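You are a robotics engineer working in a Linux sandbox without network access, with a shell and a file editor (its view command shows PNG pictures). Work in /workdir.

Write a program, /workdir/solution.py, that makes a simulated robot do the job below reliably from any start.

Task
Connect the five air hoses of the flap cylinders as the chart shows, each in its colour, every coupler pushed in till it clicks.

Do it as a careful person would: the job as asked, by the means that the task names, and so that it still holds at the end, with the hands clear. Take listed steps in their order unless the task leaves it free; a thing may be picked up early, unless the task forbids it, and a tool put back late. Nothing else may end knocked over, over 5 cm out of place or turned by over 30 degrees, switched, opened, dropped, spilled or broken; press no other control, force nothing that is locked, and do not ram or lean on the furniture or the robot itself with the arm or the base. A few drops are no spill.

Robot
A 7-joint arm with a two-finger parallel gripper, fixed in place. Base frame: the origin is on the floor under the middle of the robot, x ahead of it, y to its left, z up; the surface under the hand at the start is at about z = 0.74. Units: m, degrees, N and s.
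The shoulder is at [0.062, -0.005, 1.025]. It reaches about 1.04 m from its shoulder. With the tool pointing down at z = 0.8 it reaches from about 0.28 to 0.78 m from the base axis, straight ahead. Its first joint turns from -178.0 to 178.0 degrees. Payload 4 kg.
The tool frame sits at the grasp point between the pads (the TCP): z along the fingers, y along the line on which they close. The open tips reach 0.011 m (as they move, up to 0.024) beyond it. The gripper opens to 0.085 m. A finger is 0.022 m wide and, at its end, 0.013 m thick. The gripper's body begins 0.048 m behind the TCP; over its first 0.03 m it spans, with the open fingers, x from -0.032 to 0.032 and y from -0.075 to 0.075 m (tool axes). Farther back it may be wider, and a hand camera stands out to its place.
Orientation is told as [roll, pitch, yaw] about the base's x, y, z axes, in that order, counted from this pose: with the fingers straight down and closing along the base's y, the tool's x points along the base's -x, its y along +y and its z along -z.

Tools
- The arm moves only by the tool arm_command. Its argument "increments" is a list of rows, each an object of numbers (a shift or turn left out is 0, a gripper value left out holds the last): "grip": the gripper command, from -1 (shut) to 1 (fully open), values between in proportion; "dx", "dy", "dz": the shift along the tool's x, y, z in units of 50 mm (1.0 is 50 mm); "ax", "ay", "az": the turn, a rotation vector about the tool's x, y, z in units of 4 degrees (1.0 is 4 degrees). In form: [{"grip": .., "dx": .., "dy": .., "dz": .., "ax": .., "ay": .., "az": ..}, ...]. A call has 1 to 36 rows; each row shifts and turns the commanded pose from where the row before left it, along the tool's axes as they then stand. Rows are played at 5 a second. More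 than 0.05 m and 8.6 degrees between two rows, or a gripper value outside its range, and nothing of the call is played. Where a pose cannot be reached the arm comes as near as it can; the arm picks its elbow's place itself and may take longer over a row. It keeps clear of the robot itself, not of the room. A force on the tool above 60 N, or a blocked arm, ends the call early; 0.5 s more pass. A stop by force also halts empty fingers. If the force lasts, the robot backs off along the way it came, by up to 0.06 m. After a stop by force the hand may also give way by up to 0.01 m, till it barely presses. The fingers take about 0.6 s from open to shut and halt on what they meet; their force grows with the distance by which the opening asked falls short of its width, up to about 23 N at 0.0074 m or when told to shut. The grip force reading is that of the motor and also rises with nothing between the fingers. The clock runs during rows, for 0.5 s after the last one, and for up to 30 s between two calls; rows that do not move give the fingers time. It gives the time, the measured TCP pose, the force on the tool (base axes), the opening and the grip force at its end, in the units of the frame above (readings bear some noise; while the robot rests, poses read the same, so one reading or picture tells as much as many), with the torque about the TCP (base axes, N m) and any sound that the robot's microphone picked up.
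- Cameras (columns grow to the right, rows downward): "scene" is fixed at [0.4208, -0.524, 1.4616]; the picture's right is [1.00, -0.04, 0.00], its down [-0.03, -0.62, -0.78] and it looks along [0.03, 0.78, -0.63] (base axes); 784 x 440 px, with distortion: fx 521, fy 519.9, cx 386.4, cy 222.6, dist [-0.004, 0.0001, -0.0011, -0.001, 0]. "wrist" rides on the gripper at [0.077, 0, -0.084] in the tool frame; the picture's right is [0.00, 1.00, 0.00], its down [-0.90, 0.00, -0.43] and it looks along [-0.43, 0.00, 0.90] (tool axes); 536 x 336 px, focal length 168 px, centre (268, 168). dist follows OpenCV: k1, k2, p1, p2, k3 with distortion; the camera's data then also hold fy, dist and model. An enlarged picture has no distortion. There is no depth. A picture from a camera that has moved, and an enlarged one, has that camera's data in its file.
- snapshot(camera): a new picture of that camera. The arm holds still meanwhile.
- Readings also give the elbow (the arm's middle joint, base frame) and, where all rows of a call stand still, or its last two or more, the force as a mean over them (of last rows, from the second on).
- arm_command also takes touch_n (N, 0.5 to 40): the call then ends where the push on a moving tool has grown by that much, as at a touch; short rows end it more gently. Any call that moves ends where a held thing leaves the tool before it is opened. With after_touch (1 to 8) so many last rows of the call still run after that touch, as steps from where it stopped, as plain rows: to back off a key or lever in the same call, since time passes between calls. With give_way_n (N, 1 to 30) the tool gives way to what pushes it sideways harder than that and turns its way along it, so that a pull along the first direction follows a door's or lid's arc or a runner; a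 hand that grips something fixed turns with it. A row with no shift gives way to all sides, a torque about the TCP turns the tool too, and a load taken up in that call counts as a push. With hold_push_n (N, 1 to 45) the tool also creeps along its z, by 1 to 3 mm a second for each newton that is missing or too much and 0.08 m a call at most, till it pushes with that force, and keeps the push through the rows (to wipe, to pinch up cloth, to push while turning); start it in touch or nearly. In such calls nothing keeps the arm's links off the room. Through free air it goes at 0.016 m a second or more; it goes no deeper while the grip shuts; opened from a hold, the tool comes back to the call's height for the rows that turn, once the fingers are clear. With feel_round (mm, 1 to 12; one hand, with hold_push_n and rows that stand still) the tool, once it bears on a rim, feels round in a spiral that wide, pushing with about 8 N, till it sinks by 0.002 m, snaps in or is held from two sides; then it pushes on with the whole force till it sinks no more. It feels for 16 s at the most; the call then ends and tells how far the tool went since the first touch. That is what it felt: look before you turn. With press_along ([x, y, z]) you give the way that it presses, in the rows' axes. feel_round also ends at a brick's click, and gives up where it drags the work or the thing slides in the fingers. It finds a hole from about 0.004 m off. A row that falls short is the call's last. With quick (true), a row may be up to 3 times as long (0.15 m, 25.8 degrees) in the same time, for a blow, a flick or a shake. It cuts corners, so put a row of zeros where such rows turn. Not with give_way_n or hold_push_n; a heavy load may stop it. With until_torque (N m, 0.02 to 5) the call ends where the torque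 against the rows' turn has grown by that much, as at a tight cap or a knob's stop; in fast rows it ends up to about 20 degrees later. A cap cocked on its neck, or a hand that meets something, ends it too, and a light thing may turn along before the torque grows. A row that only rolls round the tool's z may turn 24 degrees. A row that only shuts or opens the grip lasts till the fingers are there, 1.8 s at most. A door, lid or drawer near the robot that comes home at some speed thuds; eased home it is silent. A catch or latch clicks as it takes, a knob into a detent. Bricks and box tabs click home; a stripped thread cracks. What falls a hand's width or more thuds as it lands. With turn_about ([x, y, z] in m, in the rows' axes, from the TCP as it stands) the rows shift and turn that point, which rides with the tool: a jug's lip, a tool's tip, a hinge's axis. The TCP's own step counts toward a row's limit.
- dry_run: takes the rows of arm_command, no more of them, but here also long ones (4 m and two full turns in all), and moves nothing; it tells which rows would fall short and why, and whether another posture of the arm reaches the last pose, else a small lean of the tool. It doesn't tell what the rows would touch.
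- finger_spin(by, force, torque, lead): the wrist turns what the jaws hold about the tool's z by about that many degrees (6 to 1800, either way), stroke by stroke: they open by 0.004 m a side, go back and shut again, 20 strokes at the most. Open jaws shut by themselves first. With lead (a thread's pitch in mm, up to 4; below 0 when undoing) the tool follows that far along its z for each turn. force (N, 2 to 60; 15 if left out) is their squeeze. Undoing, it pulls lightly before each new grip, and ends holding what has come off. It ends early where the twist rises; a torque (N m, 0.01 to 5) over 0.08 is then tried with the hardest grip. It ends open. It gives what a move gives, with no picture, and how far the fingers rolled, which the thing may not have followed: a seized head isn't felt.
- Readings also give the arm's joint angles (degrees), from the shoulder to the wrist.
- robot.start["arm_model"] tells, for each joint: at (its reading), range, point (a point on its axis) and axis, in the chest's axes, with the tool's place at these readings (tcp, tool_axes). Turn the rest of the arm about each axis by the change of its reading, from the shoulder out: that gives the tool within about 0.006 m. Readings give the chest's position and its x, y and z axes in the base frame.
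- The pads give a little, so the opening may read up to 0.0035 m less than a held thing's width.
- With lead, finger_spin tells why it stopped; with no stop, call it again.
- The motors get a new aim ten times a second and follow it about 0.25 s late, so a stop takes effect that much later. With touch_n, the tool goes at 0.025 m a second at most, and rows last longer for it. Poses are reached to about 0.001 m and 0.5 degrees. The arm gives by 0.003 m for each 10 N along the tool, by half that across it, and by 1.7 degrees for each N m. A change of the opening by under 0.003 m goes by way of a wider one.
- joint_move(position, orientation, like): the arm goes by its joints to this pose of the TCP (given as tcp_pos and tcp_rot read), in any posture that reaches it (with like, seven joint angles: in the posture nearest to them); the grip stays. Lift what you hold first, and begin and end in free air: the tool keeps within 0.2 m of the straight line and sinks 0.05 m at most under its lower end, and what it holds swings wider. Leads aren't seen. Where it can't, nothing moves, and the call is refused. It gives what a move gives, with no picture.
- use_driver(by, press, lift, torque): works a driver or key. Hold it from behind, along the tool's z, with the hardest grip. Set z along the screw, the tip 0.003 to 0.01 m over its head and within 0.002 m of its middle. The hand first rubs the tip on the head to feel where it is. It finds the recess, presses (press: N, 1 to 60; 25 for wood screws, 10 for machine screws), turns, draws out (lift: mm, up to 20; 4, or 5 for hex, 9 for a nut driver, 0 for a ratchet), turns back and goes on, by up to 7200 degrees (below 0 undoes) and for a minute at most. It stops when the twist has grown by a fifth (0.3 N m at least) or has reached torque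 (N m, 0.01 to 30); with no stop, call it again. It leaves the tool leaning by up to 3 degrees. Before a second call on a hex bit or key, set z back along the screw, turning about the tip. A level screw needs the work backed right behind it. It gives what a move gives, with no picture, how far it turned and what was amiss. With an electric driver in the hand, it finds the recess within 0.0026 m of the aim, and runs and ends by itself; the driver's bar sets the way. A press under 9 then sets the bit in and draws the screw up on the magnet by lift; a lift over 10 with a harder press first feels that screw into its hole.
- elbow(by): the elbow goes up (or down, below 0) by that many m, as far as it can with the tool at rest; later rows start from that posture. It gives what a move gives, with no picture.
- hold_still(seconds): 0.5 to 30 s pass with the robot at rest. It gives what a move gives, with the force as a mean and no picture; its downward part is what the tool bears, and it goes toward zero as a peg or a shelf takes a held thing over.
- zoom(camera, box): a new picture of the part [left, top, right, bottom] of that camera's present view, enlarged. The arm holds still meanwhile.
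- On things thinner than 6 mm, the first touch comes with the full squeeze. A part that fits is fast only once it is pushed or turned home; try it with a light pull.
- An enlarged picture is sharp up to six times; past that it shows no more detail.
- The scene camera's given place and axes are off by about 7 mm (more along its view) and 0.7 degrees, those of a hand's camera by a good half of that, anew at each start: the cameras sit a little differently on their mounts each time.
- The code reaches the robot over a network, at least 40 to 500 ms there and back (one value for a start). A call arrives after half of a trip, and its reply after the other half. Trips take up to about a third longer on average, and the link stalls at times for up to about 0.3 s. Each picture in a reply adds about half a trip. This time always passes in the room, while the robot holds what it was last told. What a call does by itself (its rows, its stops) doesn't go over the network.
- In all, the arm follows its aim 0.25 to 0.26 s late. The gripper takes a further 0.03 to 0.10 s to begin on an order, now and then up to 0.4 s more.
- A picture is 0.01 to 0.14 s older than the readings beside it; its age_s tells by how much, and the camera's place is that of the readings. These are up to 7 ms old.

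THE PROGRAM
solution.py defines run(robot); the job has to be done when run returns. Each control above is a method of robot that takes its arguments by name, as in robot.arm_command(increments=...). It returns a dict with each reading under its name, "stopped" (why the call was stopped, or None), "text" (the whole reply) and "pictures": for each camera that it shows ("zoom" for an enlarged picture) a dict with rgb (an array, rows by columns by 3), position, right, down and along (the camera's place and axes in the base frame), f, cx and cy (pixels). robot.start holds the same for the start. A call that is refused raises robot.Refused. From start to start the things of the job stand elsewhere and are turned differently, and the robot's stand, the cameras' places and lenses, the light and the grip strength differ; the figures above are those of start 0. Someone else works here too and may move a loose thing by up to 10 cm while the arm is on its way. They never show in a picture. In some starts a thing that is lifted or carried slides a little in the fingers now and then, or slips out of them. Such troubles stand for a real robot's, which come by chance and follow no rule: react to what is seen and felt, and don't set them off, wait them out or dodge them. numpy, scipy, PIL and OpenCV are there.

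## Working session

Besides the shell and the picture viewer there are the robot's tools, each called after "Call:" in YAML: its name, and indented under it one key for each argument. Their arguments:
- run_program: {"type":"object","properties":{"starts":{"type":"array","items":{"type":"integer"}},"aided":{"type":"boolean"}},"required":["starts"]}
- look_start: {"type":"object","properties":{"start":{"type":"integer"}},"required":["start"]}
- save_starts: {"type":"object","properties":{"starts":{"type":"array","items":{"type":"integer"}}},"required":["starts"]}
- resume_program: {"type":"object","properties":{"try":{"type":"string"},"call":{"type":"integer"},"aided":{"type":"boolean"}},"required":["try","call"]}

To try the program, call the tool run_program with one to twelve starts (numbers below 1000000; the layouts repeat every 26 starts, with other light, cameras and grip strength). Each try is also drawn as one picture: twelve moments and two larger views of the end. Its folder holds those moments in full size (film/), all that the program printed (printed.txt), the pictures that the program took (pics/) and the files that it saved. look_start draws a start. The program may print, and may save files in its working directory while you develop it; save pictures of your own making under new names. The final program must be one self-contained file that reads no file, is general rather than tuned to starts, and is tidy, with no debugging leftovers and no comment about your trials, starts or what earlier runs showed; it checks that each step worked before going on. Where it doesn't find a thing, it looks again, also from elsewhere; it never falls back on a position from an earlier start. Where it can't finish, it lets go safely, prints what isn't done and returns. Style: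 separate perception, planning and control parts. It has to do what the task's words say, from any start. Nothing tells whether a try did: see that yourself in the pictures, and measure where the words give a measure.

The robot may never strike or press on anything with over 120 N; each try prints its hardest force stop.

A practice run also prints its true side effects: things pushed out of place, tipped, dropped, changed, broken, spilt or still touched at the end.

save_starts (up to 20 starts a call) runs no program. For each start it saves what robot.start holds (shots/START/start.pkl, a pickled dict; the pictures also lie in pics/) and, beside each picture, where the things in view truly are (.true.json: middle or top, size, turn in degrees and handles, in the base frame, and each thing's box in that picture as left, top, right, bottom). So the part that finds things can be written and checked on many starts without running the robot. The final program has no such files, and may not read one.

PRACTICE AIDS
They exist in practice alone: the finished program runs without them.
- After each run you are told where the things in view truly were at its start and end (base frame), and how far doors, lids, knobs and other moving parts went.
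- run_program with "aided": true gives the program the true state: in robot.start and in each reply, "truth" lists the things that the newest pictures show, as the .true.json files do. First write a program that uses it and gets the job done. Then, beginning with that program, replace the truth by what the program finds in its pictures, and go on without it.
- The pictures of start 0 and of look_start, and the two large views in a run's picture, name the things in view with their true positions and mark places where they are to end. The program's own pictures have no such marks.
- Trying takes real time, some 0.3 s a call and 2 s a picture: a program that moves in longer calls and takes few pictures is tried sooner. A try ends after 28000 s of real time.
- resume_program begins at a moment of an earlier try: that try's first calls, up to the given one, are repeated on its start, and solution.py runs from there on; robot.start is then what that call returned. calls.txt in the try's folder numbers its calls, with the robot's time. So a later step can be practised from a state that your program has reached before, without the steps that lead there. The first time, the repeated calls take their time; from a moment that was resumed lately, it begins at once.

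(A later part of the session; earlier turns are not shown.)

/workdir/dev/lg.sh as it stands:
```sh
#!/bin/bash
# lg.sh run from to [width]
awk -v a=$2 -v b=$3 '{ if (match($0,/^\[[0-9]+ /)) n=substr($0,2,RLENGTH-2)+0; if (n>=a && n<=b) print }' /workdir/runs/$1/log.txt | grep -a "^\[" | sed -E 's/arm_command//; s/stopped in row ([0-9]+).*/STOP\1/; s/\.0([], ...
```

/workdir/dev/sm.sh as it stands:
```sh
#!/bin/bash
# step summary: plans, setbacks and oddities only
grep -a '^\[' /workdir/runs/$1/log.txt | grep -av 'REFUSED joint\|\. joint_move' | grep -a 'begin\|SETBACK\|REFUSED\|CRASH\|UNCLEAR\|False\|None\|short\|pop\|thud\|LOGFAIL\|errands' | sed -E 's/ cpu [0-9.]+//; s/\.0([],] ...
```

Call:
run_program:
  starts: [2,3,5,6,7,10,11,14,16,17,19,20]
  aided: true

```text
start 2: the program ran to its end; ended at 826 s after 375 calls; force stops 0; side effects: none; picture: runs/018_start2/film.png
truly, at the start (base frame, m): air hose middle [0.208, 0.357, 0.744]; hose coupler middle [0.072, 0.489, 0.747], turned 46.0 degrees; hose coupler middle [0.338, 0.218, 0.747], turned -132.0 degrees; air hose middle [0.326, 0.278, 0.744]; hose coupler middle [0.23, 0.441, 0.747], turned 35.0 degrees; hose coupler middle [0.415, 0.11, 0.747], turned -155.0 degrees; air hose middle [0.273, 0.423, 0.744]; hose coupler middle [0.144, 0.562, 0.747], turned 44.0 degrees; hose coupler middle [0.395, 0.277, 0.747], turned -140.0 degrees; air hose middle [0.615, 0.105, 0.744]; hose coupler middle [0.462, 0.217, 0.747], turned 55.0 degrees; hose coupler middle [0.762, -0.014, 0.747], turned -132.0 degrees; air hose middle [0.7, 0.065, 0.744]; hose coupler middle [0.555, 0.188, 0.747], turned 51.0 degrees; hose coupler middle [0.839, -0.064, 0.747], turned -133.0 degrees
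truly, at the end (base frame, m): air hose middle [0.507, 0.419, 0.893]; hose coupler middle [0.534, 0.322, 0.801], turned 128.0 degrees; hose coupler middle [0.484, 0.506, 0.801], turned -68.0 degrees; air hose middle [0.455, 0.402, 0.899]; hose coupler middle [0.403, 0.453, 0.801], turned 3.0 degrees; hose coupler middle [0.503, 0.353, 0.801], turned 166.0 degrees; air hose middle [0.399, 0.468, 0.889]; hose coupler middle [0.318, 0.537, 0.801], turned 60.0 degrees; hose coupler middle [0.472, 0.385, 0.801], turned -109.0 degrees; air hose middle [0.633, 0.225, 0.902]; hose coupler middle [0.596, 0.26, 0.801], turned 27.0 degrees; hose coupler middle [0.665, 0.191, 0.801], turned -159.0 degrees; air hose middle [0.662, 0.205, 0.877]; hose coupler middle [0.565, 0.29, 0.801], turned 50.0 degrees; hose coupler middle [0.749, 0.107, 0.801], turned -108.0 degrees
found the rig from 29 sightings of its ports
the chart shows: red hose from IN to AIR; yellow hose from left ROD to A; yellow hose from C to right ROD; blue hose from left REAR to B; blue hose from D to right REAR
a red coupler clicked into IN
laid a red hose out anew
a red coupler clicked into AIR
a yellow coupler clicked into A
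a yellow coupler clicked into left ROD
a blue coupler clicked into left REAR
a blue coupler clicked into B
a yellow coupler clicked into right ROD
a yellow coupler clicked into C
a blue coupler clicked into D
a blue coupler clicked into right REAR
done: all five hoses are connected

start 3: the program ran to its end; ended at 759 s after 322 calls; force stops 0; side effects: none; picture: runs/018_start3/film.png
truly, at the start (base frame, m): air hose middle [0.289, 0.312, 0.744]; hose coupler middle [0.153, 0.445, 0.747], turned 50.0 degrees; hose coupler middle [0.417, 0.173, 0.747], turned -138.0 degrees; air hose middle [0.358, 0.377, 0.744]; hose coupler middle [0.222, 0.509, 0.747], turned 52.0 degrees; hose coupler middle [0.488, 0.239, 0.747], turned -139.0 degrees; air hose middle [0.366, 0.43, 0.744]; hose coupler middle [0.225, 0.557, 0.747], turned 48.0 degrees; hose coupler middle [0.501, 0.297, 0.747], turned -135.0 degrees; air hose middle [0.72, 0.07, 0.744]; hose coupler middle [0.568, 0.183, 0.747], turned 60.0 degrees; hose coupler middle [0.867, -0.05, 0.747], turned -132.0 degrees; air hose middle [0.686, 0.007, 0.744]; hose coupler middle [0.551, 0.14, 0.747], turned 46.0 degrees; hose coupler middle [0.814, -0.133, 0.747], turned -137.0 degrees
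truly, at the end (base frame, m): air hose middle [0.579, 0.416, 0.894]; hose coupler middle [0.555, 0.505, 0.801], turned 90.0 degrees; hose coupler middle [0.605, 0.321, 0.801], turned -85.0 degrees; air hose middle [0.525, 0.403, 0.899]; hose coupler middle [0.474, 0.453, 0.801], turned 11.0 degrees; hose coupler middle [0.573, 0.353, 0.801], turned -178.0 degrees; air hose middle [0.471, 0.465, 0.889]; hose coupler middle [0.389, 0.537, 0.801], turned 9.0 degrees; hose coupler middle [0.542, 0.384, 0.801], turned -144.0 degrees; air hose middle [0.708, 0.23, 0.901]; hose coupler middle [0.667, 0.26, 0.801], turned 12.0 degrees; hose coupler middle [0.735, 0.191, 0.801], turned -122.0 degrees; air hose middle [0.727, 0.2, 0.876]; hose coupler middle [0.636, 0.29, 0.801], turned 97.0 degrees; hose coupler middle [0.82, 0.106, 0.801], turned -115.0 degrees
found the rig from 27 sightings of its ports
the chart shows: red hose from IN to AIR; yellow hose from left ROD to A; yellow hose from C to right ROD; blue hose from left REAR to B; blue hose from D to right REAR
a red coupler clicked into IN
a red coupler clicked into AIR
a yellow coupler clicked into left ROD
a yellow coupler clicked into A
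a blue coupler clicked into left REAR
a blue coupler clicked into B
a blue coupler clicked into D
a blue coupler clicked into right REAR
a yellow coupler clicked into right ROD
a yellow coupler clicked into C
done: all five hoses are connected

start 5: the program ran to its end; ended at 776 s after 386 calls; force stops 0; side effects: none; picture: runs/018_start5/film.png
truly, at the start (base frame, m): air hose middle [0.232, 0.229, 0.744]; hose coupler middle [0.097, 0.362, 0.747], turned 49.0 degrees; hose coupler middle [0.36, 0.089, 0.747], turned -138.0 degrees; air hose middle [0.225, 0.302, 0.744]; hose coupler middle [0.098, 0.443, 0.747], turned 49.0 degrees; hose coupler middle [0.346, 0.156, 0.747], turned -143.0 degrees; air hose middle [0.266, 0.372, 0.744]; hose coupler middle [0.129, 0.503, 0.747], turned 47.0 degrees; hose coupler middle [0.397, 0.235, 0.747], turned -136.0 degrees; air hose middle [0.589, 0.017, 0.746]; hose coupler middle [0.456, 0.15, 0.747], turned 44.0 degrees; hose coupler middle [0.743, -0.092, 0.747], turned -27.0 degrees; air hose middle [0.658, -0.043, 0.744]; hose coupler middle [0.553, 0.114, 0.747], turned 40.0 degrees; hose coupler middle [0.756, -0.205, 0.747], turned -148.0 degrees
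truly, at the end (base frame, m): air hose middle [0.471, 0.38, 0.894]; hose coupler middle [0.449, 0.47, 0.801], turned 112.0 degrees; hose coupler middle [0.499, 0.286, 0.801], turned -85.0 degrees; air hose middle [0.416, 0.371, 0.899]; hose coupler middle [0.368, 0.417, 0.8], turned 121.0 degrees; hose coupler middle [0.467, 0.318, 0.801], turned -111.0 degrees; air hose middle [0.364, 0.428, 0.889]; hose coupler middle [0.283, 0.502, 0.801], turned 10.0 degrees; hose coupler middle [0.436, 0.349, 0.801], turned -147.0 degrees; air hose middle [0.598, 0.199, 0.901]; hose coupler middle [0.56, 0.224, 0.801], turned 47.0 degrees; hose coupler middle [0.63, 0.155, 0.801], turned -76.0 degrees; air hose middle [0.62, 0.164, 0.876]; hose coupler middle [0.53, 0.255, 0.801], turned 68.0 degrees; hose coupler middle [0.714, 0.071, 0.801], turned -104.0 degrees
found the rig from 28 sightings of its ports
the chart shows: red hose from IN to AIR; yellow hose from left ROD to A; yellow hose from C to right ROD; blue hose from left REAR to B; blue hose from D to right REAR
a red coupler clicked into IN
a red coupler clicked into AIR
a yellow coupler clicked into left ROD
a yellow coupler clicked into A
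a blue coupler clicked into B
laid a blue hose out anew
a blue coupler clicked into left REAR
a blue coupler clicked into right REAR
a blue coupler clicked into D
a yellow coupler clicked into right ROD
a yellow coupler clicked into C
done: all five hoses are connected

start 6: the program ran to its end; ended at 798 s after 357 calls; force stops 0; side effects: none; picture: runs/018_start6/film.png
truly, at the start (base frame, m): air hose middle [0.217, 0.417, 0.744]; hose coupler middle [0.089, 0.558, 0.747], turned 46.0 degrees; hose coupler middle [0.337, 0.271, 0.747], turned -141.0 degrees; air hose middle [0.333, 0.412, 0.744]; hose coupler middle [0.172, 0.513, 0.747], turned 53.0 degrees; hose coupler middle [0.488, 0.304, 0.747], turned -128.0 degrees; air hose middle [0.282, 0.513, 0.744]; hose coupler middle [0.139, 0.638, 0.747], turned 50.0 degrees; hose coupler middle [0.418, 0.381, 0.747], turned -134.0 degrees; air hose middle [0.577, 0.185, 0.744]; hose coupler middle [0.42, 0.29, 0.747], turned 51.0 degrees; hose coupler middle [0.73, 0.073, 0.747], turned -129.0 degrees; air hose middle [0.588, 0.079, 0.744]; hose coupler middle [0.461, 0.22, 0.747], turned 43.0 degrees; hose coupler middle [0.707, -0.069, 0.747], turned -141.0 degrees
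truly, at the end (base frame, m): air hose middle [0.509, 0.487, 0.894]; hose coupler middle [0.484, 0.576, 0.802], turned 87.0 degrees; hose coupler middle [0.534, 0.392, 0.801], turned -84.0 degrees; air hose middle [0.458, 0.476, 0.899]; hose coupler middle [0.403, 0.523, 0.801], turned 5.0 degrees; hose coupler middle [0.503, 0.423, 0.801], turned -152.0 degrees; air hose middle [0.4, 0.533, 0.889]; hose coupler middle [0.319, 0.608, 0.801], turned 8.0 degrees; hose coupler middle [0.471, 0.454, 0.801], turned -136.0 degrees; air hose middle [0.638, 0.3, 0.901]; hose coupler middle [0.597, 0.33, 0.801], turned 15.0 degrees; hose coupler middle [0.665, 0.261, 0.801], turned -148.0 degrees; air hose middle [0.659, 0.268, 0.877]; hose coupler middle [0.566, 0.361, 0.801], turned 31.0 degrees; hose coupler middle [0.749, 0.177, 0.801], turned -174.0 degrees
found the rig from 31 sightings of its ports
the chart shows: red hose from IN to AIR; yellow hose from C to right ROD; yellow hose from left ROD to A; blue hose from D to right REAR; blue hose from left REAR to B
a red coupler clicked into IN
a red coupler clicked into AIR
a blue coupler clicked into left REAR
a blue coupler clicked into B
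a yellow coupler clicked into left ROD
a yellow coupler clicked into A
a blue coupler clicked into D
a blue coupler clicked into right REAR
a yellow coupler clicked into C
a yellow coupler clicked into right ROD
done: all five hoses are connected

start 7: the program ran to its end; ended at 764 s after 351 calls; force stops 0; side effects: none; picture: runs/018_start7/film.png
truly, at the start (base frame, m): air hose middle [0.275, 0.471, 0.744]; hose coupler middle [0.136, 0.599, 0.747], turned 51.0 degrees; hose coupler middle [0.407, 0.335, 0.747], turned -140.0 degrees; air hose middle [0.319, 0.528, 0.744]; hose coupler middle [0.196, 0.672, 0.747], turned 42.0 degrees; hose coupler middle [0.452, 0.394, 0.747], turned -131.0 degrees; air hose middle [0.351, 0.437, 0.744]; hose coupler middle [0.241, 0.591, 0.747], turned 32.0 degrees; hose coupler middle [0.467, 0.286, 0.747], turned -143.0 degrees; air hose middle [0.737, 0.098, 0.744]; hose coupler middle [0.622, 0.248, 0.747], turned 44.0 degrees; hose coupler middle [0.846, -0.058, 0.747], turned -148.0 degrees; air hose middle [0.596, 0.065, 0.744]; hose coupler middle [0.457, 0.194, 0.747], turned 48.0 degrees; hose coupler middle [0.729, -0.07, 0.747], turned -135.0 degrees
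truly, at the end (base frame, m): air hose middle [0.579, 0.487, 0.893]; hose coupler middle [0.605, 0.392, 0.801], turned 115.0 degrees; hose coupler middle [0.555, 0.576, 0.801], turned -70.0 degrees; air hose middle [0.524, 0.479, 0.899]; hose coupler middle [0.474, 0.523, 0.801], turned 92.0 degrees; hose coupler middle [0.573, 0.424, 0.801], turned -128.0 degrees; air hose middle [0.466, 0.53, 0.889]; hose coupler middle [0.389, 0.608, 0.801], turned -5.0 degrees; hose coupler middle [0.542, 0.454, 0.801], turned -166.0 degrees; air hose middle [0.707, 0.3, 0.902]; hose coupler middle [0.667, 0.331, 0.801], turned 13.0 degrees; hose coupler middle [0.735, 0.261, 0.801], turned -147.0 degrees; air hose middle [0.728, 0.267, 0.876]; hose coupler middle [0.636, 0.361, 0.801], turned 32.0 degrees; hose coupler middle [0.82, 0.177, 0.801], turned 169.0 degrees
found the rig from 30 sightings of its ports
the chart shows: red hose from IN to AIR; yellow hose from C to right ROD; yellow hose from left ROD to A; blue hose from D to right REAR; blue hose from left REAR to B
a red coupler clicked into IN
a red coupler clicked into AIR
a blue coupler clicked into B
a blue coupler clicked into left REAR
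a yellow coupler clicked into left ROD
a yellow coupler clicked into A
a blue coupler clicked into D
a blue coupler clicked into right REAR
a yellow coupler clicked into C
a yellow coupler clicked into right ROD
done: all five hoses are connected

start 10: the program ran to its end; ended at 826 s after 332 calls; force stops 0; side effects: none; picture: runs/018_start10/film.png
truly, at the start (base frame, m): air hose middle [0.269, 0.353, 0.744]; hose coupler middle [0.134, 0.486, 0.747], turned 49.0 degrees; hose coupler middle [0.396, 0.213, 0.747], turned -138.0 degrees; air hose middle [0.238, 0.446, 0.744]; hose coupler middle [0.097, 0.572, 0.747], turned 54.0 degrees; hose coupler middle [0.373, 0.312, 0.747], turned -137.0 degrees; air hose middle [0.291, 0.476, 0.744]; hose coupler middle [0.159, 0.612, 0.747], turned 45.0 degrees; hose coupler middle [0.417, 0.334, 0.747], turned -138.0 degrees; air hose middle [0.617, 0.14, 0.744]; hose coupler middle [0.487, 0.278, 0.747], turned 50.0 degrees; hose coupler middle [0.74, -0.005, 0.747], turned -142.0 degrees; air hose middle [0.563, 0.107, 0.744]; hose coupler middle [0.428, 0.24, 0.747], turned 46.0 degrees; hose coupler middle [0.692, -0.032, 0.747], turned -137.0 degrees
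truly, at the end (base frame, m): air hose middle [0.506, 0.485, 0.894]; hose coupler middle [0.484, 0.576, 0.802], turned 113.0 degrees; hose coupler middle [0.534, 0.392, 0.801], turned -85.0 degrees; air hose middle [0.449, 0.475, 0.899]; hose coupler middle [0.403, 0.523, 0.801], turned 102.0 degrees; hose coupler middle [0.503, 0.423, 0.801], turned -114.0 degrees; air hose middle [0.396, 0.534, 0.889]; hose coupler middle [0.318, 0.608, 0.801], turned 73.0 degrees; hose coupler middle [0.472, 0.455, 0.801], turned -104.0 degrees; air hose middle [0.636, 0.299, 0.901]; hose coupler middle [0.596, 0.33, 0.801], turned 14.0 degrees; hose coupler middle [0.664, 0.261, 0.801], turned -157.0 degrees; air hose middle [0.656, 0.269, 0.877]; hose coupler middle [0.565, 0.361, 0.801], turned 73.0 degrees; hose coupler middle [0.749, 0.177, 0.801], turned -98.0 degrees
found the rig from 29 sightings of its ports
the chart shows: red hose from IN to AIR; yellow hose from left ROD to A; yellow hose from C to right ROD; blue hose from left REAR to B; blue hose from D to right REAR
a red coupler clicked into IN
a red coupler clicked into AIR
a yellow coupler clicked into A
a yellow coupler clicked into left ROD
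a blue coupler clicked into B
a blue coupler clicked into left REAR
a blue coupler clicked into D
a blue coupler clicked into right REAR
a yellow coupler clicked into right ROD
a yellow coupler clicked into C
done: all five hoses are connected

start 11: the program ran to its end; ended at 833 s after 345 calls; force stops 0; side effects: none; picture: runs/018_start11/film.png
truly, at the start (base frame, m): air hose middle [0.249, 0.382, 0.744]; hose coupler middle [0.118, 0.519, 0.747], turned 48.0 degrees; hose coupler middle [0.373, 0.239, 0.747], turned -140.0 degrees; air hose middle [0.286, 0.418, 0.744]; hose coupler middle [0.146, 0.546, 0.747], turned 54.0 degrees; hose coupler middle [0.419, 0.283, 0.747], turned -138.0 degrees; air hose middle [0.307, 0.459, 0.744]; hose coupler middle [0.166, 0.586, 0.747], turned 48.0 degrees; hose coupler middle [0.442, 0.326, 0.747], turned -135.0 degrees; air hose middle [0.636, 0.153, 0.744]; hose coupler middle [0.491, 0.275, 0.747], turned 56.0 degrees; hose coupler middle [0.774, 0.023, 0.747], turned -136.0 degrees; air hose middle [0.634, 0.025, 0.744]; hose coupler middle [0.479, 0.134, 0.747], turned 55.0 degrees; hose coupler middle [0.783, -0.093, 0.747], turned -128.0 degrees
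truly, at the end (base frame, m): air hose middle [0.543, 0.451, 0.894]; hose coupler middle [0.52, 0.541, 0.801], turned 106.0 degrees; hose coupler middle [0.569, 0.357, 0.801], turned -88.0 degrees; air hose middle [0.487, 0.442, 0.899]; hose coupler middle [0.438, 0.488, 0.801], turned 83.0 degrees; hose coupler middle [0.538, 0.388, 0.801], turned -111.0 degrees; air hose middle [0.432, 0.5, 0.889]; hose coupler middle [0.354, 0.573, 0.801], turned 77.0 degrees; hose coupler middle [0.507, 0.419, 0.801], turned -109.0 degrees; air hose middle [0.673, 0.265, 0.901]; hose coupler middle [0.632, 0.295, 0.801], turned 11.0 degrees; hose coupler middle [0.7, 0.226, 0.801], turned -150.0 degrees; air hose middle [0.694, 0.233, 0.877]; hose coupler middle [0.601, 0.325, 0.801], turned 27.0 degrees; hose coupler middle [0.784, 0.142, 0.801], turned -164.0 degrees
found the rig from 32 sightings of its ports
the chart shows: red hose from IN to AIR; yellow hose from left ROD to A; yellow hose from C to right ROD; blue hose from left REAR to B; blue hose from D to right REAR
a red coupler clicked into IN
a red coupler clicked into AIR
a yellow coupler clicked into A
a yellow coupler clicked into left ROD
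a blue coupler clicked into B
a blue coupler clicked into left REAR
a blue coupler clicked into D
a blue coupler clicked into right REAR
a yellow coupler clicked into C
a yellow coupler clicked into right ROD
done: all five hoses are connected

start 14: the program ran to its end; ended at 739 s after 343 calls; force stops 0; side effects: none; picture: runs/018_start14/film.png
truly, at the start (base frame, m): air hose middle [0.262, 0.376, 0.744]; hose coupler middle [0.119, 0.501, 0.747], turned 53.0 degrees; hose coupler middle [0.398, 0.245, 0.747], turned -135.0 degrees; air hose middle [0.307, 0.412, 0.744]; hose coupler middle [0.171, 0.544, 0.747], turned 41.0 degrees; hose coupler middle [0.438, 0.274, 0.747], turned -139.0 degrees; air hose middle [0.383, 0.402, 0.744]; hose coupler middle [0.232, 0.516, 0.747], turned 54.0 degrees; hose coupler middle [0.529, 0.281, 0.747], turned -130.0 degrees; air hose middle [0.654, 0.095, 0.746]; hose coupler middle [0.509, 0.215, 0.747], turned 43.0 degrees; hose coupler middle [0.817, -0.001, 0.747], turned -82.0 degrees; air hose middle [0.714, 0.052, 0.744]; hose coupler middle [0.597, 0.201, 0.747], turned 39.0 degrees; hose coupler middle [0.818, -0.106, 0.747], turned -145.0 degrees
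truly, at the end (base frame, m): air hose middle [0.543, 0.451, 0.894]; hose coupler middle [0.519, 0.541, 0.801], turned 104.0 degrees; hose coupler middle [0.569, 0.357, 0.801], turned -87.0 degrees; air hose middle [0.486, 0.441, 0.899]; hose coupler middle [0.438, 0.488, 0.801], turned 85.0 degrees; hose coupler middle [0.538, 0.388, 0.801], turned -117.0 degrees; air hose middle [0.43, 0.499, 0.889]; hose coupler middle [0.353, 0.572, 0.801], turned 91.0 degrees; hose coupler middle [0.507, 0.419, 0.801], turned -108.0 degrees; air hose middle [0.671, 0.264, 0.901]; hose coupler middle [0.631, 0.295, 0.801], turned 19.0 degrees; hose coupler middle [0.7, 0.226, 0.801], turned -141.0 degrees; air hose middle [0.691, 0.234, 0.877]; hose coupler middle [0.6, 0.325, 0.801], turned 75.0 degrees; hose coupler middle [0.784, 0.142, 0.801], turned -108.0 degrees
found the rig from 29 sightings of its ports
the chart shows: red hose from IN to AIR; yellow hose from C to right ROD; yellow hose from left ROD to A; blue hose from left REAR to B; blue hose from D to right REAR
a red coupler clicked into IN
a red coupler clicked into AIR
a yellow coupler clicked into A
a yellow coupler clicked into left ROD
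a blue coupler clicked into B
a blue coupler clicked into left REAR
a blue coupler clicked into D
a blue coupler clicked into right REAR
a yellow coupler clicked into right ROD
a yellow coupler clicked into C
done: all five hoses are connected

start 16: the program ran to its end; ended at 1048 s after 411 calls; force stops 0; side effects: none; picture: runs/018_start16/film.png
truly, at the start (base frame, m): air hose middle [0.337, 0.196, 0.744]; hose coupler middle [0.193, 0.319, 0.747], turned 53.0 degrees; hose coupler middle [0.474, 0.065, 0.747], turned -134.0 degrees; air hose middle [0.327, 0.406, 0.744]; hose coupler middle [0.186, 0.533, 0.747], turned 54.0 degrees; hose coupler middle [0.462, 0.273, 0.747], turned -137.0 degrees; air hose middle [0.34, 0.269, 0.744]; hose coupler middle [0.2, 0.396, 0.747], turned 48.0 degrees; hose coupler middle [0.474, 0.134, 0.747], turned -135.0 degrees; air hose middle [0.706, -0.019, 0.744]; hose coupler middle [0.572, 0.114, 0.747], turned -121.0 degrees; hose coupler middle [0.82, -0.17, 0.747], turned -151.0 degrees; air hose middle [0.731, -0.072, 0.746]; hose coupler middle [0.563, 0.016, 0.747], turned 59.0 degrees; hose coupler middle [0.901, -0.156, 0.747], turned -109.0 degrees
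truly, at the end (base frame, m): air hose middle [0.578, 0.345, 0.893]; hose coupler middle [0.555, 0.435, 0.801], turned 111.0 degrees; hose coupler middle [0.605, 0.251, 0.801], turned -76.0 degrees; air hose middle [0.521, 0.334, 0.899]; hose coupler middle [0.473, 0.382, 0.801], turned 123.0 degrees; hose coupler middle [0.573, 0.282, 0.801], turned -119.0 degrees; air hose middle [0.47, 0.391, 0.889]; hose coupler middle [0.389, 0.467, 0.801], turned -5.0 degrees; hose coupler middle [0.542, 0.313, 0.801], turned -160.0 degrees; air hose middle [0.703, 0.164, 0.901]; hose coupler middle [0.666, 0.189, 0.801], turned 45.0 degrees; hose coupler middle [0.735, 0.12, 0.801], turned -98.0 degrees; air hose middle [0.73, 0.126, 0.877]; hose coupler middle [0.636, 0.219, 0.801], turned 20.0 degrees; hose coupler middle [0.82, 0.035, 0.801], turned 164.0 degrees
found the rig from 30 sightings of its ports
the chart shows: red hose from IN to AIR; yellow hose from left ROD to A; yellow hose from C to right ROD; blue hose from left REAR to B; blue hose from D to right REAR
a red coupler clicked into IN
a red coupler clicked into AIR
a yellow coupler clicked into left ROD
a yellow coupler clicked into A
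a blue coupler clicked into B
laid a blue hose out anew
a blue coupler clicked into left REAR
a blue coupler clicked into right REAR
a blue coupler clicked into D
a yellow coupler clicked into C
laid a yellow hose out anew
a yellow coupler clicked into right ROD
done: all five hoses are connected

start 17: the program ran to its end; ended at 1213 s after 579 calls; force stops 0; side effects: none; picture: runs/018_start17/film.png
truly, at the start (base frame, m): air hose middle [0.243, 0.225, 0.744]; hose coupler middle [0.101, 0.349, 0.747], turned 53.0 degrees; hose coupler middle [0.379, 0.092, 0.747], turned -135.0 degrees; air hose middle [0.419, 0.264, 0.744]; hose coupler middle [0.283, 0.396, 0.747], turned 89.0 degrees; hose coupler middle [0.549, 0.126, 0.747], turned -152.0 degrees; air hose middle [0.302, 0.336, 0.744]; hose coupler middle [0.19, 0.489, 0.747], turned 42.0 degrees; hose coupler middle [0.408, 0.179, 0.747], turned -152.0 degrees; air hose middle [0.638, 0.02, 0.744]; hose coupler middle [0.489, 0.137, 0.747], turned 141.0 degrees; hose coupler middle [0.786, -0.1, 0.747], turned -134.0 degrees; air hose middle [0.62, -0.035, 0.744]; hose coupler middle [0.466, 0.075, 0.747], turned 51.0 degrees; hose coupler middle [0.784, -0.131, 0.747], turned -114.0 degrees
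truly, at the end (base frame, m): air hose middle [0.545, 0.31, 0.894]; hose coupler middle [0.52, 0.399, 0.802], turned 92.0 degrees; hose coupler middle [0.569, 0.216, 0.801], turned -90.0 degrees; air hose middle [0.482, 0.294, 0.899]; hose coupler middle [0.438, 0.346, 0.801], turned 4.0 degrees; hose coupler middle [0.538, 0.247, 0.801], turned 47.0 degrees; air hose middle [0.427, 0.353, 0.887]; hose coupler middle [0.354, 0.431, 0.801], turned 79.0 degrees; hose coupler middle [0.507, 0.278, 0.801], turned -4.0 degrees; air hose middle [0.672, 0.124, 0.902]; hose coupler middle [0.632, 0.154, 0.801], turned 20.0 degrees; hose coupler middle [0.7, 0.084, 0.801], turned -128.0 degrees; air hose middle [0.692, 0.094, 0.877]; hose coupler middle [0.6, 0.184, 0.801], turned 78.0 degrees; hose coupler middle [0.784, 0.0, 0.801], turned -107.0 degrees
found the rig from 30 sightings of its ports
the chart shows: red hose from IN to AIR; yellow hose from C to right ROD; yellow hose from left ROD to A; blue hose from D to right REAR; blue hose from left REAR to B
a red coupler clicked into IN
a red coupler clicked into AIR
a yellow coupler clicked into A
a yellow coupler clicked into left ROD
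laid a blue hose out anew
a blue coupler clicked into left REAR
laid a blue hose out anew
the coupler in A has come out
the coupler in left ROD has come out
the coupler in left REAR has come out
there is no room for the fingers
a yellow coupler clicked into left ROD
a yellow coupler clicked into A
laid a blue hose out anew
a blue coupler clicked into B
a blue coupler clicked into left REAR
a blue coupler clicked into D
a blue coupler clicked into right REAR
a yellow coupler clicked into right ROD
a yellow coupler clicked into C
done: all five hoses are connected

start 19: the program ran to its end; ended at 759 s after 386 calls; force stops 0; side effects: none; picture: runs/018_start19/film.png
truly, at the start (base frame, m): air hose middle [0.134, 0.487, 0.744]; hose coupler middle [0.019, 0.637, 0.747], turned 57.0 degrees; hose coupler middle [0.229, 0.324, 0.747], turned -159.0 degrees; air hose middle [0.207, 0.425, 0.746]; hose coupler middle [0.053, 0.535, 0.747], turned -120.0 degrees; hose coupler middle [0.35, 0.3, 0.747], turned 45.0 degrees; air hose middle [0.263, 0.484, 0.744]; hose coupler middle [0.129, 0.618, 0.747], turned 46.0 degrees; hose coupler middle [0.391, 0.344, 0.747], turned -138.0 degrees; air hose middle [0.603, 0.127, 0.744]; hose coupler middle [0.476, 0.268, 0.747], turned 48.0 degrees; hose coupler middle [0.722, -0.021, 0.747], turned -143.0 degrees; air hose middle [0.536, 0.058, 0.744]; hose coupler middle [0.373, 0.155, 0.747], turned 60.0 degrees; hose coupler middle [0.694, -0.047, 0.747], turned -123.0 degrees; hose chart middle [0.666, 0.572, 0.873], turned -44.0 degrees
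truly, at the end (base frame, m): air hose middle [0.437, 0.487, 0.894]; hose coupler middle [0.413, 0.576, 0.801], turned 90.0 degrees; hose coupler middle [0.463, 0.392, 0.801], turned -98.0 degrees; air hose middle [0.385, 0.476, 0.899]; hose coupler middle [0.332, 0.523, 0.801], turned -178.0 degrees; hose coupler middle [0.432, 0.423, 0.801], turned -38.0 degrees; air hose middle [0.325, 0.535, 0.889]; hose coupler middle [0.247, 0.608, 0.801], turned 38.0 degrees; hose coupler middle [0.401, 0.455, 0.801], turned -111.0 degrees; air hose middle [0.563, 0.305, 0.901]; hose coupler middle [0.525, 0.33, 0.801], turned 61.0 degrees; hose coupler middle [0.594, 0.262, 0.801], turned -95.0 degrees; air hose middle [0.584, 0.271, 0.877]; hose coupler middle [0.494, 0.361, 0.801], turned 72.0 degrees; hose coupler middle [0.678, 0.177, 0.801], turned -76.0 degrees
found the rig from 30 sightings of its ports
the chart shows: red hose from IN to AIR; yellow hose from left ROD to A; yellow hose from C to right ROD; blue hose from left REAR to B; blue hose from D to right REAR
a red coupler clicked into IN
a red coupler clicked into AIR
a blue coupler clicked into left REAR
a blue coupler clicked into B
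a yellow coupler clicked into A
a yellow coupler clicked into left ROD
a blue coupler clicked into right REAR
a blue coupler clicked into D
a yellow coupler clicked into right ROD
a yellow coupler clicked into C
done: all five hoses are connected

start 20: the program ran to its end; ended at 758 s after 367 calls; force stops 0; side effects: none; picture: runs/018_start20/film.png
truly, at the start (base frame, m): air hose middle [0.406, 0.298, 0.744]; hose coupler middle [0.257, 0.416, 0.747], turned 51.0 degrees; hose coupler middle [0.553, 0.179, 0.747], turned -125.0 degrees; air hose middle [0.287, 0.302, 0.744]; hose coupler middle [0.157, 0.44, 0.747], turned 50.0 degrees; hose coupler middle [0.41, 0.157, 0.747], turned -142.0 degrees; air hose middle [0.342, 0.405, 0.745]; hose coupler middle [0.191, 0.519, 0.747], turned -138.0 degrees; hose coupler middle [0.502, 0.302, 0.753], turned 73.0 degrees; air hose middle [0.629, 0.088, 0.745]; hose coupler middle [0.469, 0.187, 0.747], turned 40.0 degrees; hose coupler middle [0.803, 0.014, 0.753], turned 108.0 degrees; air hose middle [0.673, -0.033, 0.744]; hose coupler middle [0.534, 0.095, 0.747], turned 47.0 degrees; hose coupler middle [0.81, -0.165, 0.747], turned -129.0 degrees; hose chart middle [0.864, 0.403, 0.873], turned -47.0 degrees
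truly, at the end (base frame, m): air hose middle [0.544, 0.38, 0.893]; hose coupler middle [0.52, 0.47, 0.801], turned 92.0 degrees; hose coupler middle [0.569, 0.286, 0.801], turned -101.0 degrees; air hose middle [0.487, 0.371, 0.899]; hose coupler middle [0.438, 0.417, 0.801], turned 90.0 degrees; hose coupler middle [0.538, 0.317, 0.801], turned -119.0 degrees; air hose middle [0.434, 0.426, 0.888]; hose coupler middle [0.354, 0.502, 0.801], turned 14.0 degrees; hose coupler middle [0.507, 0.349, 0.801], turned 172.0 degrees; air hose middle [0.672, 0.195, 0.901]; hose coupler middle [0.632, 0.224, 0.801], turned 16.0 degrees; hose coupler middle [0.7, 0.155, 0.801], turned -129.0 degrees; air hose middle [0.691, 0.165, 0.876]; hose coupler middle [0.6, 0.255, 0.801], turned 101.0 degrees; hose coupler middle [0.784, 0.071, 0.801], turned -110.0 degrees
found the rig from 30 sightings of its ports
the chart shows: red hose from IN to AIR; yellow hose from C to right ROD; yellow hose from left ROD to A; blue hose from D to right REAR; blue hose from left REAR to B
a red coupler clicked into IN
a red coupler clicked into AIR
a yellow coupler clicked into left ROD
laid a yellow hose out anew
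a yellow coupler clicked into A
a blue coupler clicked into B
a blue coupler clicked into left REAR
a blue coupler clicked into D
a blue coupler clicked into right REAR
a yellow coupler clicked into right ROD
a yellow coupler clicked into C
done: all five hoses are connected
```

```bash
cd /workdir; dev/sm.sh 018_start17 200; for s in 2 3 5 6 7 10 11 14 16 19 20; do echo == $s; dev/sm.sh 018_start$s 200 | grep -a 'SHIFT\|SETBACK\|UNCLEAR\|False\|None\|short\|pop\|thud'; done
```

```text
[18 67s] . arm_command 4 {} [0.1484, 0.2501, 1.0788] [19, 20, -129] F [0.4, -0.9, -0.5] op 0.0854 gf 0.0 j [86, -8, -14, 114, 26, 77, -58] out of reach, approached as far as the arm can: row 3 (row 3:
[26 93s] begin red->IN hd 50 from [-0.047, -0.221, -0.042] lean 52 op 0.032 tilt 52 wind 75 turn -45 cost 2.5 (g 0.7) #0 {108  [2.8, 3, 3.1]}
[54 151s] begin red->AIR hd -10 from [-0.214, -0.115, -0.032] lean 45 op 0.032 tilt 2 wind 305 turn 43 cost 1.7 (g 0.0) #0 {126  [1.7, 1.9, 2.1]}
[77 194s] . arm_command 5 {} [0.1498, 0.2528, 1.074] [24, 18, -121] F [-0.3, 0.5, 1] op 0.0256 gf 0.1 j [96, -6, -7, 115, 29, 78, -56] out of reach, approached as far as the arm can: row 3 (row 3: the
[85 220s] begin yellow->A hd 30 from [-0.088, -0.14, -0.042] lean 45 op 0.032 tilt 45 wind 66 turn -51 cost 1.5 (g 0.1) #0 {253  [1.7, 2, 2.1]}
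[106 259s] . arm_command 6 {} [0.1612, 0.2371, 1.0503] [28, 22, -131] F [0.5, 0.3, -0.3] op 0.0264 gf 0.1 j [139, -4, 31, 120, 34, 81, -75] out of reach, approached as far as the arm can: row 1 (row 1
[117 288s] begin yellow->left ROD hd -20 from [-0.323, -0.055, -0.03] lean 45 op 0.032 tilt 0 wind 285 turn 41 cost 0.2 (g 0.0) #0 {232  [0.5, 0.6, 1.5]}
[138 330s] . arm_command 5 {} [0.1469, 0.259, 1.0757] [26, 16, -115] F [0.2, -0.6, 0.2] op 0.0255 gf 0.1 j [115, -6, 9, 115, 31, 80, -53] out of reach, approached as far as the arm can: row 2 (row 2: 
[146 355s] begin SHIFT blue w 0.014 to [-0.34, -0.14, -0.02] from [-0.324, -0.075, -0.042] lean 0 op 0.032 tilt 9 wind 70 turn 9 cost 1.3 (g 1.1) #0 {0  []} {22  [1.4, 1.4, 2.3]}
[156 374s] . arm_command 8 {} [0.1475, 0.2523, 1.0748] [20, 22, -132] F [-0.2, 0.6, -0.3] op 0.0241 gf 0.1 j [89, -7, -14, 115, 28, 78, -66] out of reach, approached as far as the arm can: row 7 (row 
[164 400s] begin blue->left REAR hd -30 from [-0.343, -0.132, -0.042] lean 45 op 0.032 tilt 45 wind 290 turn 54 cost 1.7 (g 0.1) #0 {90  [2.1, 3.2, 3.4]}
[189 446s] . arm_command 11 {} [0.1434, 0.3319, 1.0399] [29, 39, -121] F [-0.4, -0.5, -0.3] op 0.0265 gf 0.0 j [159, 80, 138, 122, 132, -75, -152] out of reach, approached as far as the arm can: row 7
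[198 479s] begin SHIFT blue w 0.006 to [-0.02, -0.21, 0.06] from [-0.149, -0.002, 0.104] lean 25 op 0.032 tilt 10 wind 265 turn -59 cost 1.8 (g 0.0) #0 {0  []} {81  [1.8, 2.3, 2.3]}
[202 489s] . arm_command 27 {} [0.4056, 0.0849, 0.8714] [0, -10, -110] F [0.4, 0.1, 0.3] op 0.006 gf 41.6 j [32, 25, 15, 113, 3, 49, 50] heard: pop, pop, pop
[221 532s] . arm_command 4 {} [0.1506, 0.2502, 1.0765] [21, 20, -129] F [-0.3, 0.6, -0.1] op 0.0236 gf 0.1 j [76, -7, -24, 114, 27, 78, -59] out of reach, approached as far as the arm can: row 3 (row 
[229 558s] begin yellow->left ROD hd -70 from [-0.267, -0.069, -0.037] lean 45 op 0.032 tilt 53 wind 270 turn 49 cost 1.8 (g 0.1) #0 {196  [2.3, 3, 3.6]}
[233 564s] SETBACK there is no room for the fingers
[237 575s] . arm_command 4 {} [0.1509, 0.2466, 1.074] [23, 19, -126] F [0.5, 0.8, 0.3] op 0.0321 gf 0.1 j [84, -7, -17, 115, 28, 78, -59] out of reach, approached as far as the arm can: row 3 (row 3: 
[245 599s] begin yellow->left ROD hd -50 from [-0.269, -0.07, -0.04] lean 45 op 0.032 tilt 34 wind 264 turn 61 cost 4.0 (g 0.1) #0 {261  [4.3, 4.6, 4.6]}
[270 645s] . arm_command 4 {} [0.1243, 0.2949, 1.0599] [32, 0, -78] F [0.3, 0.2, 0] op 0.0255 gf 0.0 j [25, 10, -94, 113, 41, 81, -29] out of reach, approached as far as the arm can: row 2 (row 2: the
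[278 671s] . arm_command 4 {} [0.0332, 0.2404, 1.0498] [27, 9, -126] F [-0.7, 0.5, 0.7] op 0.0255 gf 0.1 j [60, 22, -79, 105, 30, 100, -95] out of reach, approached as far as the arm can: row 3 (row 3
[288 705s] begin yellow->A hd -40 from [-0.271, -0.283, -0.045] lean 45 op 0.032 tilt 21 wind 352 turn -43 cost 2.8 (g 0.1) #0 {132  [3.7, 7.9]}
[310 745s] . arm_command 5 {} [0.1527, 0.2515, 1.0759] [24, 18, -122] F [-0.4, 0.4, 0.2] op 0.0256 gf 0.0 j [90, -6, -12, 115, 29, 78, -56] out of reach, approached as far as the arm can: row 3 (row 3
[318 767s] begin SHIFT blue w 0.014 to [-0.33, -0.15, -0.02] from [-0.143, -0.177, -0.042] lean 0 op 0.032 tilt 0 wind 223 turn 3 cost 0.8 (g 0.1) #0 {0  []} {26  [0.9, 1, 1.2]}
[328 789s] . arm_command 4 {} [0.1471, 0.2511, 1.0746] [22, 20, -127] F [-0.5, 0.2, 0.4] op 0.0242 gf 0.1 j [93, -6, -10, 114, 28, 79, -61] out of reach, approached as far as the arm can: row 3 (row 3
[336 813s] begin blue->B hd 20 from [0, -0.213, -0.042] lean 38 op 0.032 tilt 38 wind 98 turn -78 cost 4.0 (g 1.6) #0 {21  [4.4, 7.5, 9.4]}
[364 878s] begin blue->left REAR hd 20 from [-0.106, -0.273, -0.041] lean 45 op 0.032 tilt 31 wind 20 turn 6 cost 1.9 (g 0.0) #0 {147  [3.1, 4.4, 5.1]}
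[391 942s] begin blue->D hd -30 from [0.007, -0.152, -0.042] lean 45 op 0.019 tilt 45 wind 329 turn 46 cost 3.9 (g 2.4) #0 {354  [4.6, 5.7, 6.1]}
[424 1026s] begin blue->right REAR hd 20 from [0.333, -0.055, -0.033] lean 45 op 0.032 tilt 34 wind 81 turn -10 cost 0.1 (g 0.0) #0 {214  [0.2, 0.2, 0.3]}
[452 1086s] begin yellow->right ROD hd 30 from [0.398, -0.093, -0.042] lean 45 op 0.032 tilt 45 wind 160 turn -81 cost 2.1 (g 0.1) #0 {153  [2.1, 2.7, 8.5]}
[479 1154s] begin yellow->C hd -10 from [0.094, -0.138, -0.033] lean 45 op 0.032 tilt 38 wind 39 turn 10 cost 0.4 (g 0.2) #0 {157  [0.8, 1, 2.1]}
== 2
[61 162s] begin SHIFT red w 0.006 to [0.11, -0.17, 0.01] from [-0.013, -0.254, -0.025] lean 25 op 0.032 tilt 19 wind 48 turn 35 cost 1.0 (g 0.0) #0 {0  []} {36  [1, 1.2, 1.9]}
== 3
== 5
[105 233s] push False
[189 421s] begin SHIFT blue w 0.006 to [-0.21, -0.13, 0.02] from [-0.251, -0.072, -0.001] lean 25 op 0.032 tilt 21 wind 273 turn 19 cost 0.2 (g 0.0) #0 {0  []} {89  [0.2, 0.3, 0.5]}
== 6
== 7
== 10
== 11
== 14
== 16
[190 546s] begin SHIFT blue w 0.006 to [-0.2, -0.13, 0.03] from [-0.247, -0.039, 0.014] lean 25 op 0.032 tilt 27 wind 288 turn 27 cost 1.2 (g 0.1) #0 {0  []} {62  [1.3, 1.7, 2.5]}
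[331 926s] begin SHIFT yellow w 0.006 to [0.2, -0.14, 0.02] from [0.254, -0.052, 0.003] lean 25 op 0.032 tilt 24 wind 111 turn -25 cost 0.3 (g 0.0) #0 {0  []} {31  [0.4, 0.6, 1]}
== 19
== 20
[116 277s] begin SHIFT yellow w 0.006 to [-0.14, -0.11, 0.03] from [-0.095, -0.022, 0.014] lean 25 op 0.032 tilt 24 wind 96 turn -28 cost 0.6 (g 0.0) #0 {0  []} {94  [0.6, 0.9, 1.2]}
```

View /workdir/runs/018_start17/film.png

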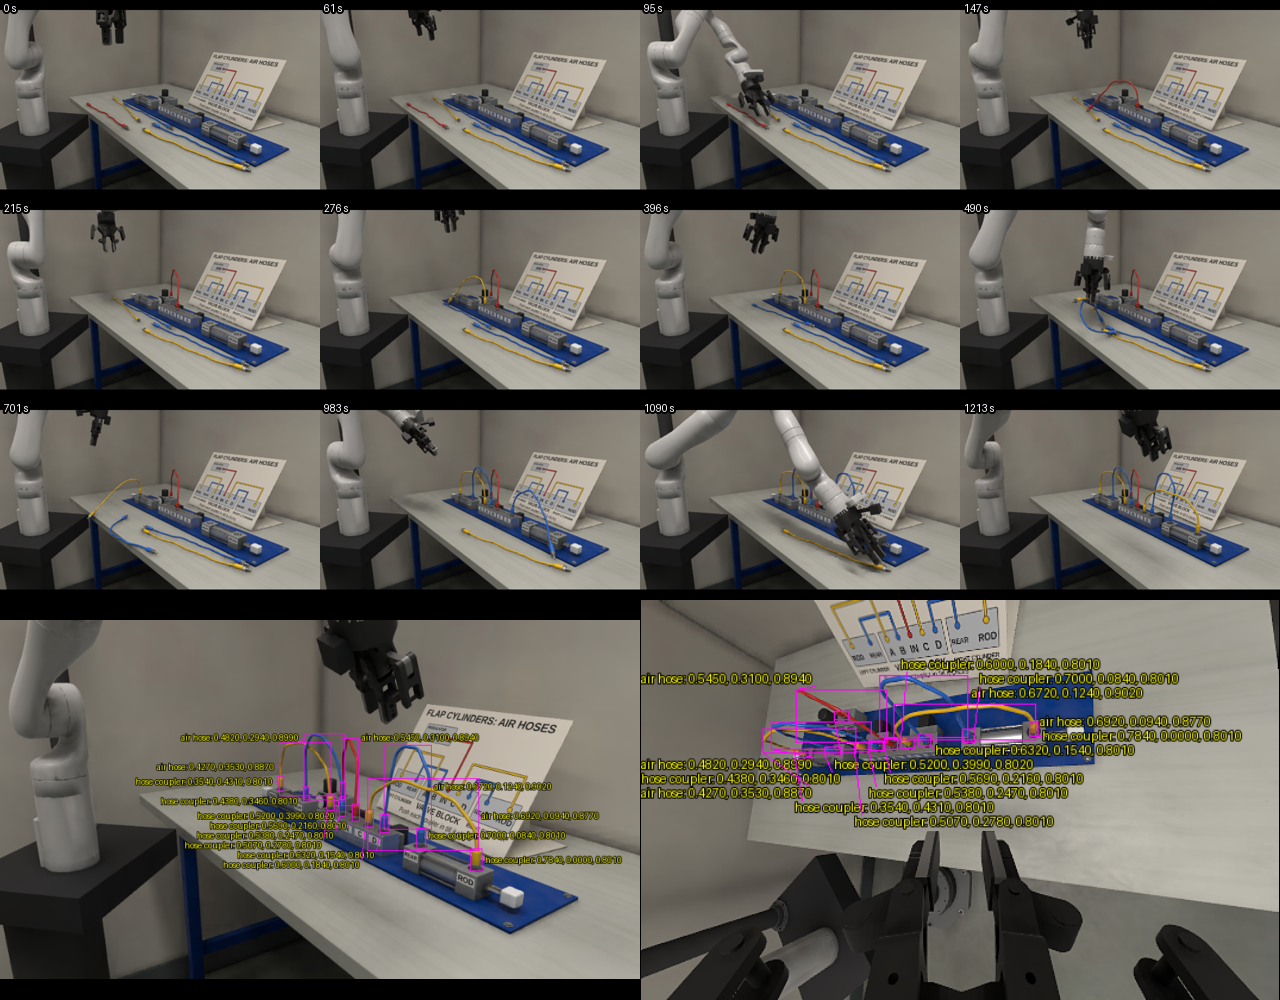

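```bash
cd /workdir; grep -a -A7 "^\[1[89][0-9] .*survey" runs/018_start17/log.txt | grep -av "\] *\. " | cut -c1-200; dev/lg.sh 018_start17 180 204 210; ls runs/018_start17 | grep bench
```

```text
[194 466s] survey cpu 2.9 
      red n=13 ['IN'] 
      red n=2 ['AIR'] 
      blue n=25 [] [-0.001, -0.112, -0.042] ax [-1.0, -0.07, 0.0] err [0.6, -0.3, 0.5] tilt 90/90
      blue n=43 ['left REAR'] [0.046, -0.067, -0.024] ax [0.53, -0.8, -0.28] err [-5.4, -5.9, 6.7] tilt 37/74
      yellow n=42 ['A', 'left ROD'] 
      yellow n=21 [] [0.029, -0.173, -0.042] ax [-1.0, -0.1, 0.0] err [1.6, -2.6, 0.5] tilt 90/90
[194 466s] errands cpu 0.0 0 plans, errands []
[180 424s] . 1 [0.4205, 0.3417, 0.8173] [0, -47, 15] F [0.1, -0.3, -0.2] op 0.0265 gf 0.0 j [104, 58, 62, 133, 25, -24, 95] 
[181 430s] . 13 [0.2895, 0.3223, 1.0417] [-6, -13, 13] F [-0.5, 0.8, 0.1] op 0.0265 gf 0.0 j [121, 49, 111, 100, 140, -85, 3] 
[181 430s] REFUSED joint_move it found no way there; nothing moved
[181 430s] REFUSED joint_move it found no way there; nothing moved
[181 430s] REFUSED joint_move it found no way there; nothing moved
[182 433s] . joint_move 0 [0.3126, 0.4537, 1.0429] [17, -20, 5] F [-0.5, 0.5, -0.3] op 0.0265 gf 0.0 j [122, 40, 96, 100, 128, -64, -9] 
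[182 433s] REFUSED joint_move it found no way there; nothing moved
[183 434s] . 5 [0.2952, 0.5482, 1.0523] [39, -15, -12] F [0, 1.6, 0.1] op 0.0265 gf 0.0 j [124, 41, 91, 103, 107, -50, -16] 
[183 434s] REFUSED joint_move it found no way there; nothing moved
[183 434s] REFUSED joint_move it found no way there; nothing moved
[184 436s] . 6 [0.2792, 0.5896, 1.047] [51, -0, -29] F [0.1, 0.2, 0.4] op 0.0265 gf 0.0 j [127, 44, 89, 108, 90, -41, -29] 
[184 436s] REFUSED joint_move it found no way there; nothing moved
[185 438s] . 5 [0.2482, 0.588, 1.0436] [54, 16, -45] F [0, 0.7, -0.3] op 0.0265 gf 0.0 j [136, 47, 90, 112, 84, -32, -52] 
[185 438s] REFUSED joint_move it found no way there; nothing moved
[185 438s] REFUSED joint_move it found no way there; nothing moved
[185 438s] REFUSED joint_move it found no way there; nothing moved
[186 440s] . 6 [0.2403, 0.5928, 1.0461] [50, 36, -65] F [0.2, 0.3, -0.1] op 0.0265 gf 0.1 j [139, 49, 89, 112, 85, -24, -82] 
[186 440s] REFUSED joint_move it found no way there; nothing moved
[187 442s] . 6 [0.1971, 0.5445, 1.0523] [32, 47, -95] F [0.4, 0.6, -0.4] op 0.0265 gf 0.1 j [149, 60, 106, 112, 107, -39, -133] 
[187 442s] REFUSED joint_move it found no way there; nothing moved
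[187 442s] REFUSED joint_move it found no way there; nothing moved
[188 444s] . 5 [0.1917, 0.5615, 1.0408] [6, 59, -130] F [0.4, 0, -0.5] op 0.0265 gf 0.1 j [149, 66, 105, 114, 99, -36, -155] 
[188 444s] REFUSED joint_move it found no way there; nothing moved
[189 446s] . 11 [0.1434, 0.3319, 1.0399] [29, 39, -121] F [-0.4, -0.5, -0.3] op 0.0265 gf 0.0 j [159, 80, 138, 122, 132, -75, -152] out of reach, approached as far as the arm can: (row 7: the arm would meet the
[189 446s] REFUSED joint_move it found no way there; nothing moved
[190 453s] . joint_move 0 [0.6452, 0.0332, 1.0572] [46, 40, -137] F [0, -0.1, 0.3] op 0.0265 gf 0.0 j [68, 27, 71, 117, 55, -3, -42] 
[191 460s] . joint_move 0 [0.294, 0.0801, 1.06] [-9, 33, -139] F [-0.1, 0.2, -1] op 0.0265 gf 0.1 j [-23, -19, 2, 129, -36, 70, 81] 
[192 460s] . zoom #40
[193 466s] . joint_move 0 [0.3407, 0.2904, 1.1235] [12, 1, -133] F [-0.3, 0, -0.7] op 0.0265 gf 0.1 j [52, 12, -4, 80, 12, 89, -9] 
[194 466s] . zoom #41
[194 466s] survey cpu 2.9 
[194 466s] errands cpu 0.0 0 plans, errands []
[194 466s] errands cpu 0.2 81 plans, errands [1.8, 2.3, 2.3]
[195 475s] . joint_move 0 [0.439, 0.3362, 1.0599] [8, -8, -51] F [-0.5, 0.4, 0.3] op 0.0265 gf 0.0 j [46, 22, -1, 77, 9, 74, 81] 
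[196 475s] . dry_run 
[197 476s] . 1 [0.4389, 0.3362, 1.0601] [8, -8, -51] F [0, -0.6, -0.1] op 0.0323 gf 0.1 j [46, 22, -1, 77, 9, 74, 81] 
[198 479s] . 9 [0.4574, 0.3271, 0.9518] [0, -10, -50] F [0.1, 0, -0.5] op 0.0323 gf 0.0 j [45, 33, -0, 80, 11, 68, 80] 
[198 479s] begin cpu 0.0 SHIFT blue w 0.006 to [-0.02, -0.21, 0.06] from [-0.149, -0.002, 0.104] lean 25 op 0.032 tilt 10 wind 265 turn -59 cost 1.8 (g 0.0) #0
[199 480s] . 4 [0.4603, 0.3226, 0.9321] [0, -10, -51] F [0.1, 0.9, -0.1] op 0.0323 gf 0.1 j [46, 34, 1, 82, 11, 65, 80] 
[200 482s] . 6 {'touch_n': 4.0} [0.4644, 0.3177, 0.9148] [0, -10, -51] F [0.1, -0.3, -0.2] op 0.0323 gf 0.0 j [45, 35, 1, 84, 11, 62, 80] 
[201 483s] . 1 [0.4646, 0.3177, 0.9141] [-0, -10, -51] F [0.2, -0.1, 0.7] op 0.006 gf 39.6 j [45, 35, 1, 84, 10, 63, 80] 
[202 489s] . 27 [0.4056, 0.0849, 0.8714] [0, -10, -110] F [0.4, 0.1, 0.3] op 0.006 gf 41.6 j [32, 25, 15, 113, 3, 49, 50] heard: pop, pop, pop
[203 490s] . 7 {'touch_n': 3.0} [0.4058, 0.0849, 0.8712] [0, -10, -110] F [-1.7, 1.1, -0.1] op 0.006 gf 45.2 j [32, 25, 15, 113, 3, 49, 50] STOP2
[204 491s] . 1 [0.4056, 0.0848, 0.8712] [0, -10, -110] F [-1.2, 0.3, -0.2] op 0.0241 gf 0.0 j [32, 25, 15, 113, 3, 49, 50] 
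bench_113.pkl
bench_142.pkl
bench_160.pkl
bench_194.pkl
bench_22.pkl
bench_225.pkl
bench_241.pkl
bench_274.pkl
bench_284.pkl
bench_314.pkl
bench_332.pkl
bench_360.pkl
bench_387.pkl
bench_414.pkl
bench_420.pkl
bench_448.pkl
bench_475.pkl
bench_50.pkl
bench_81.pkl
```

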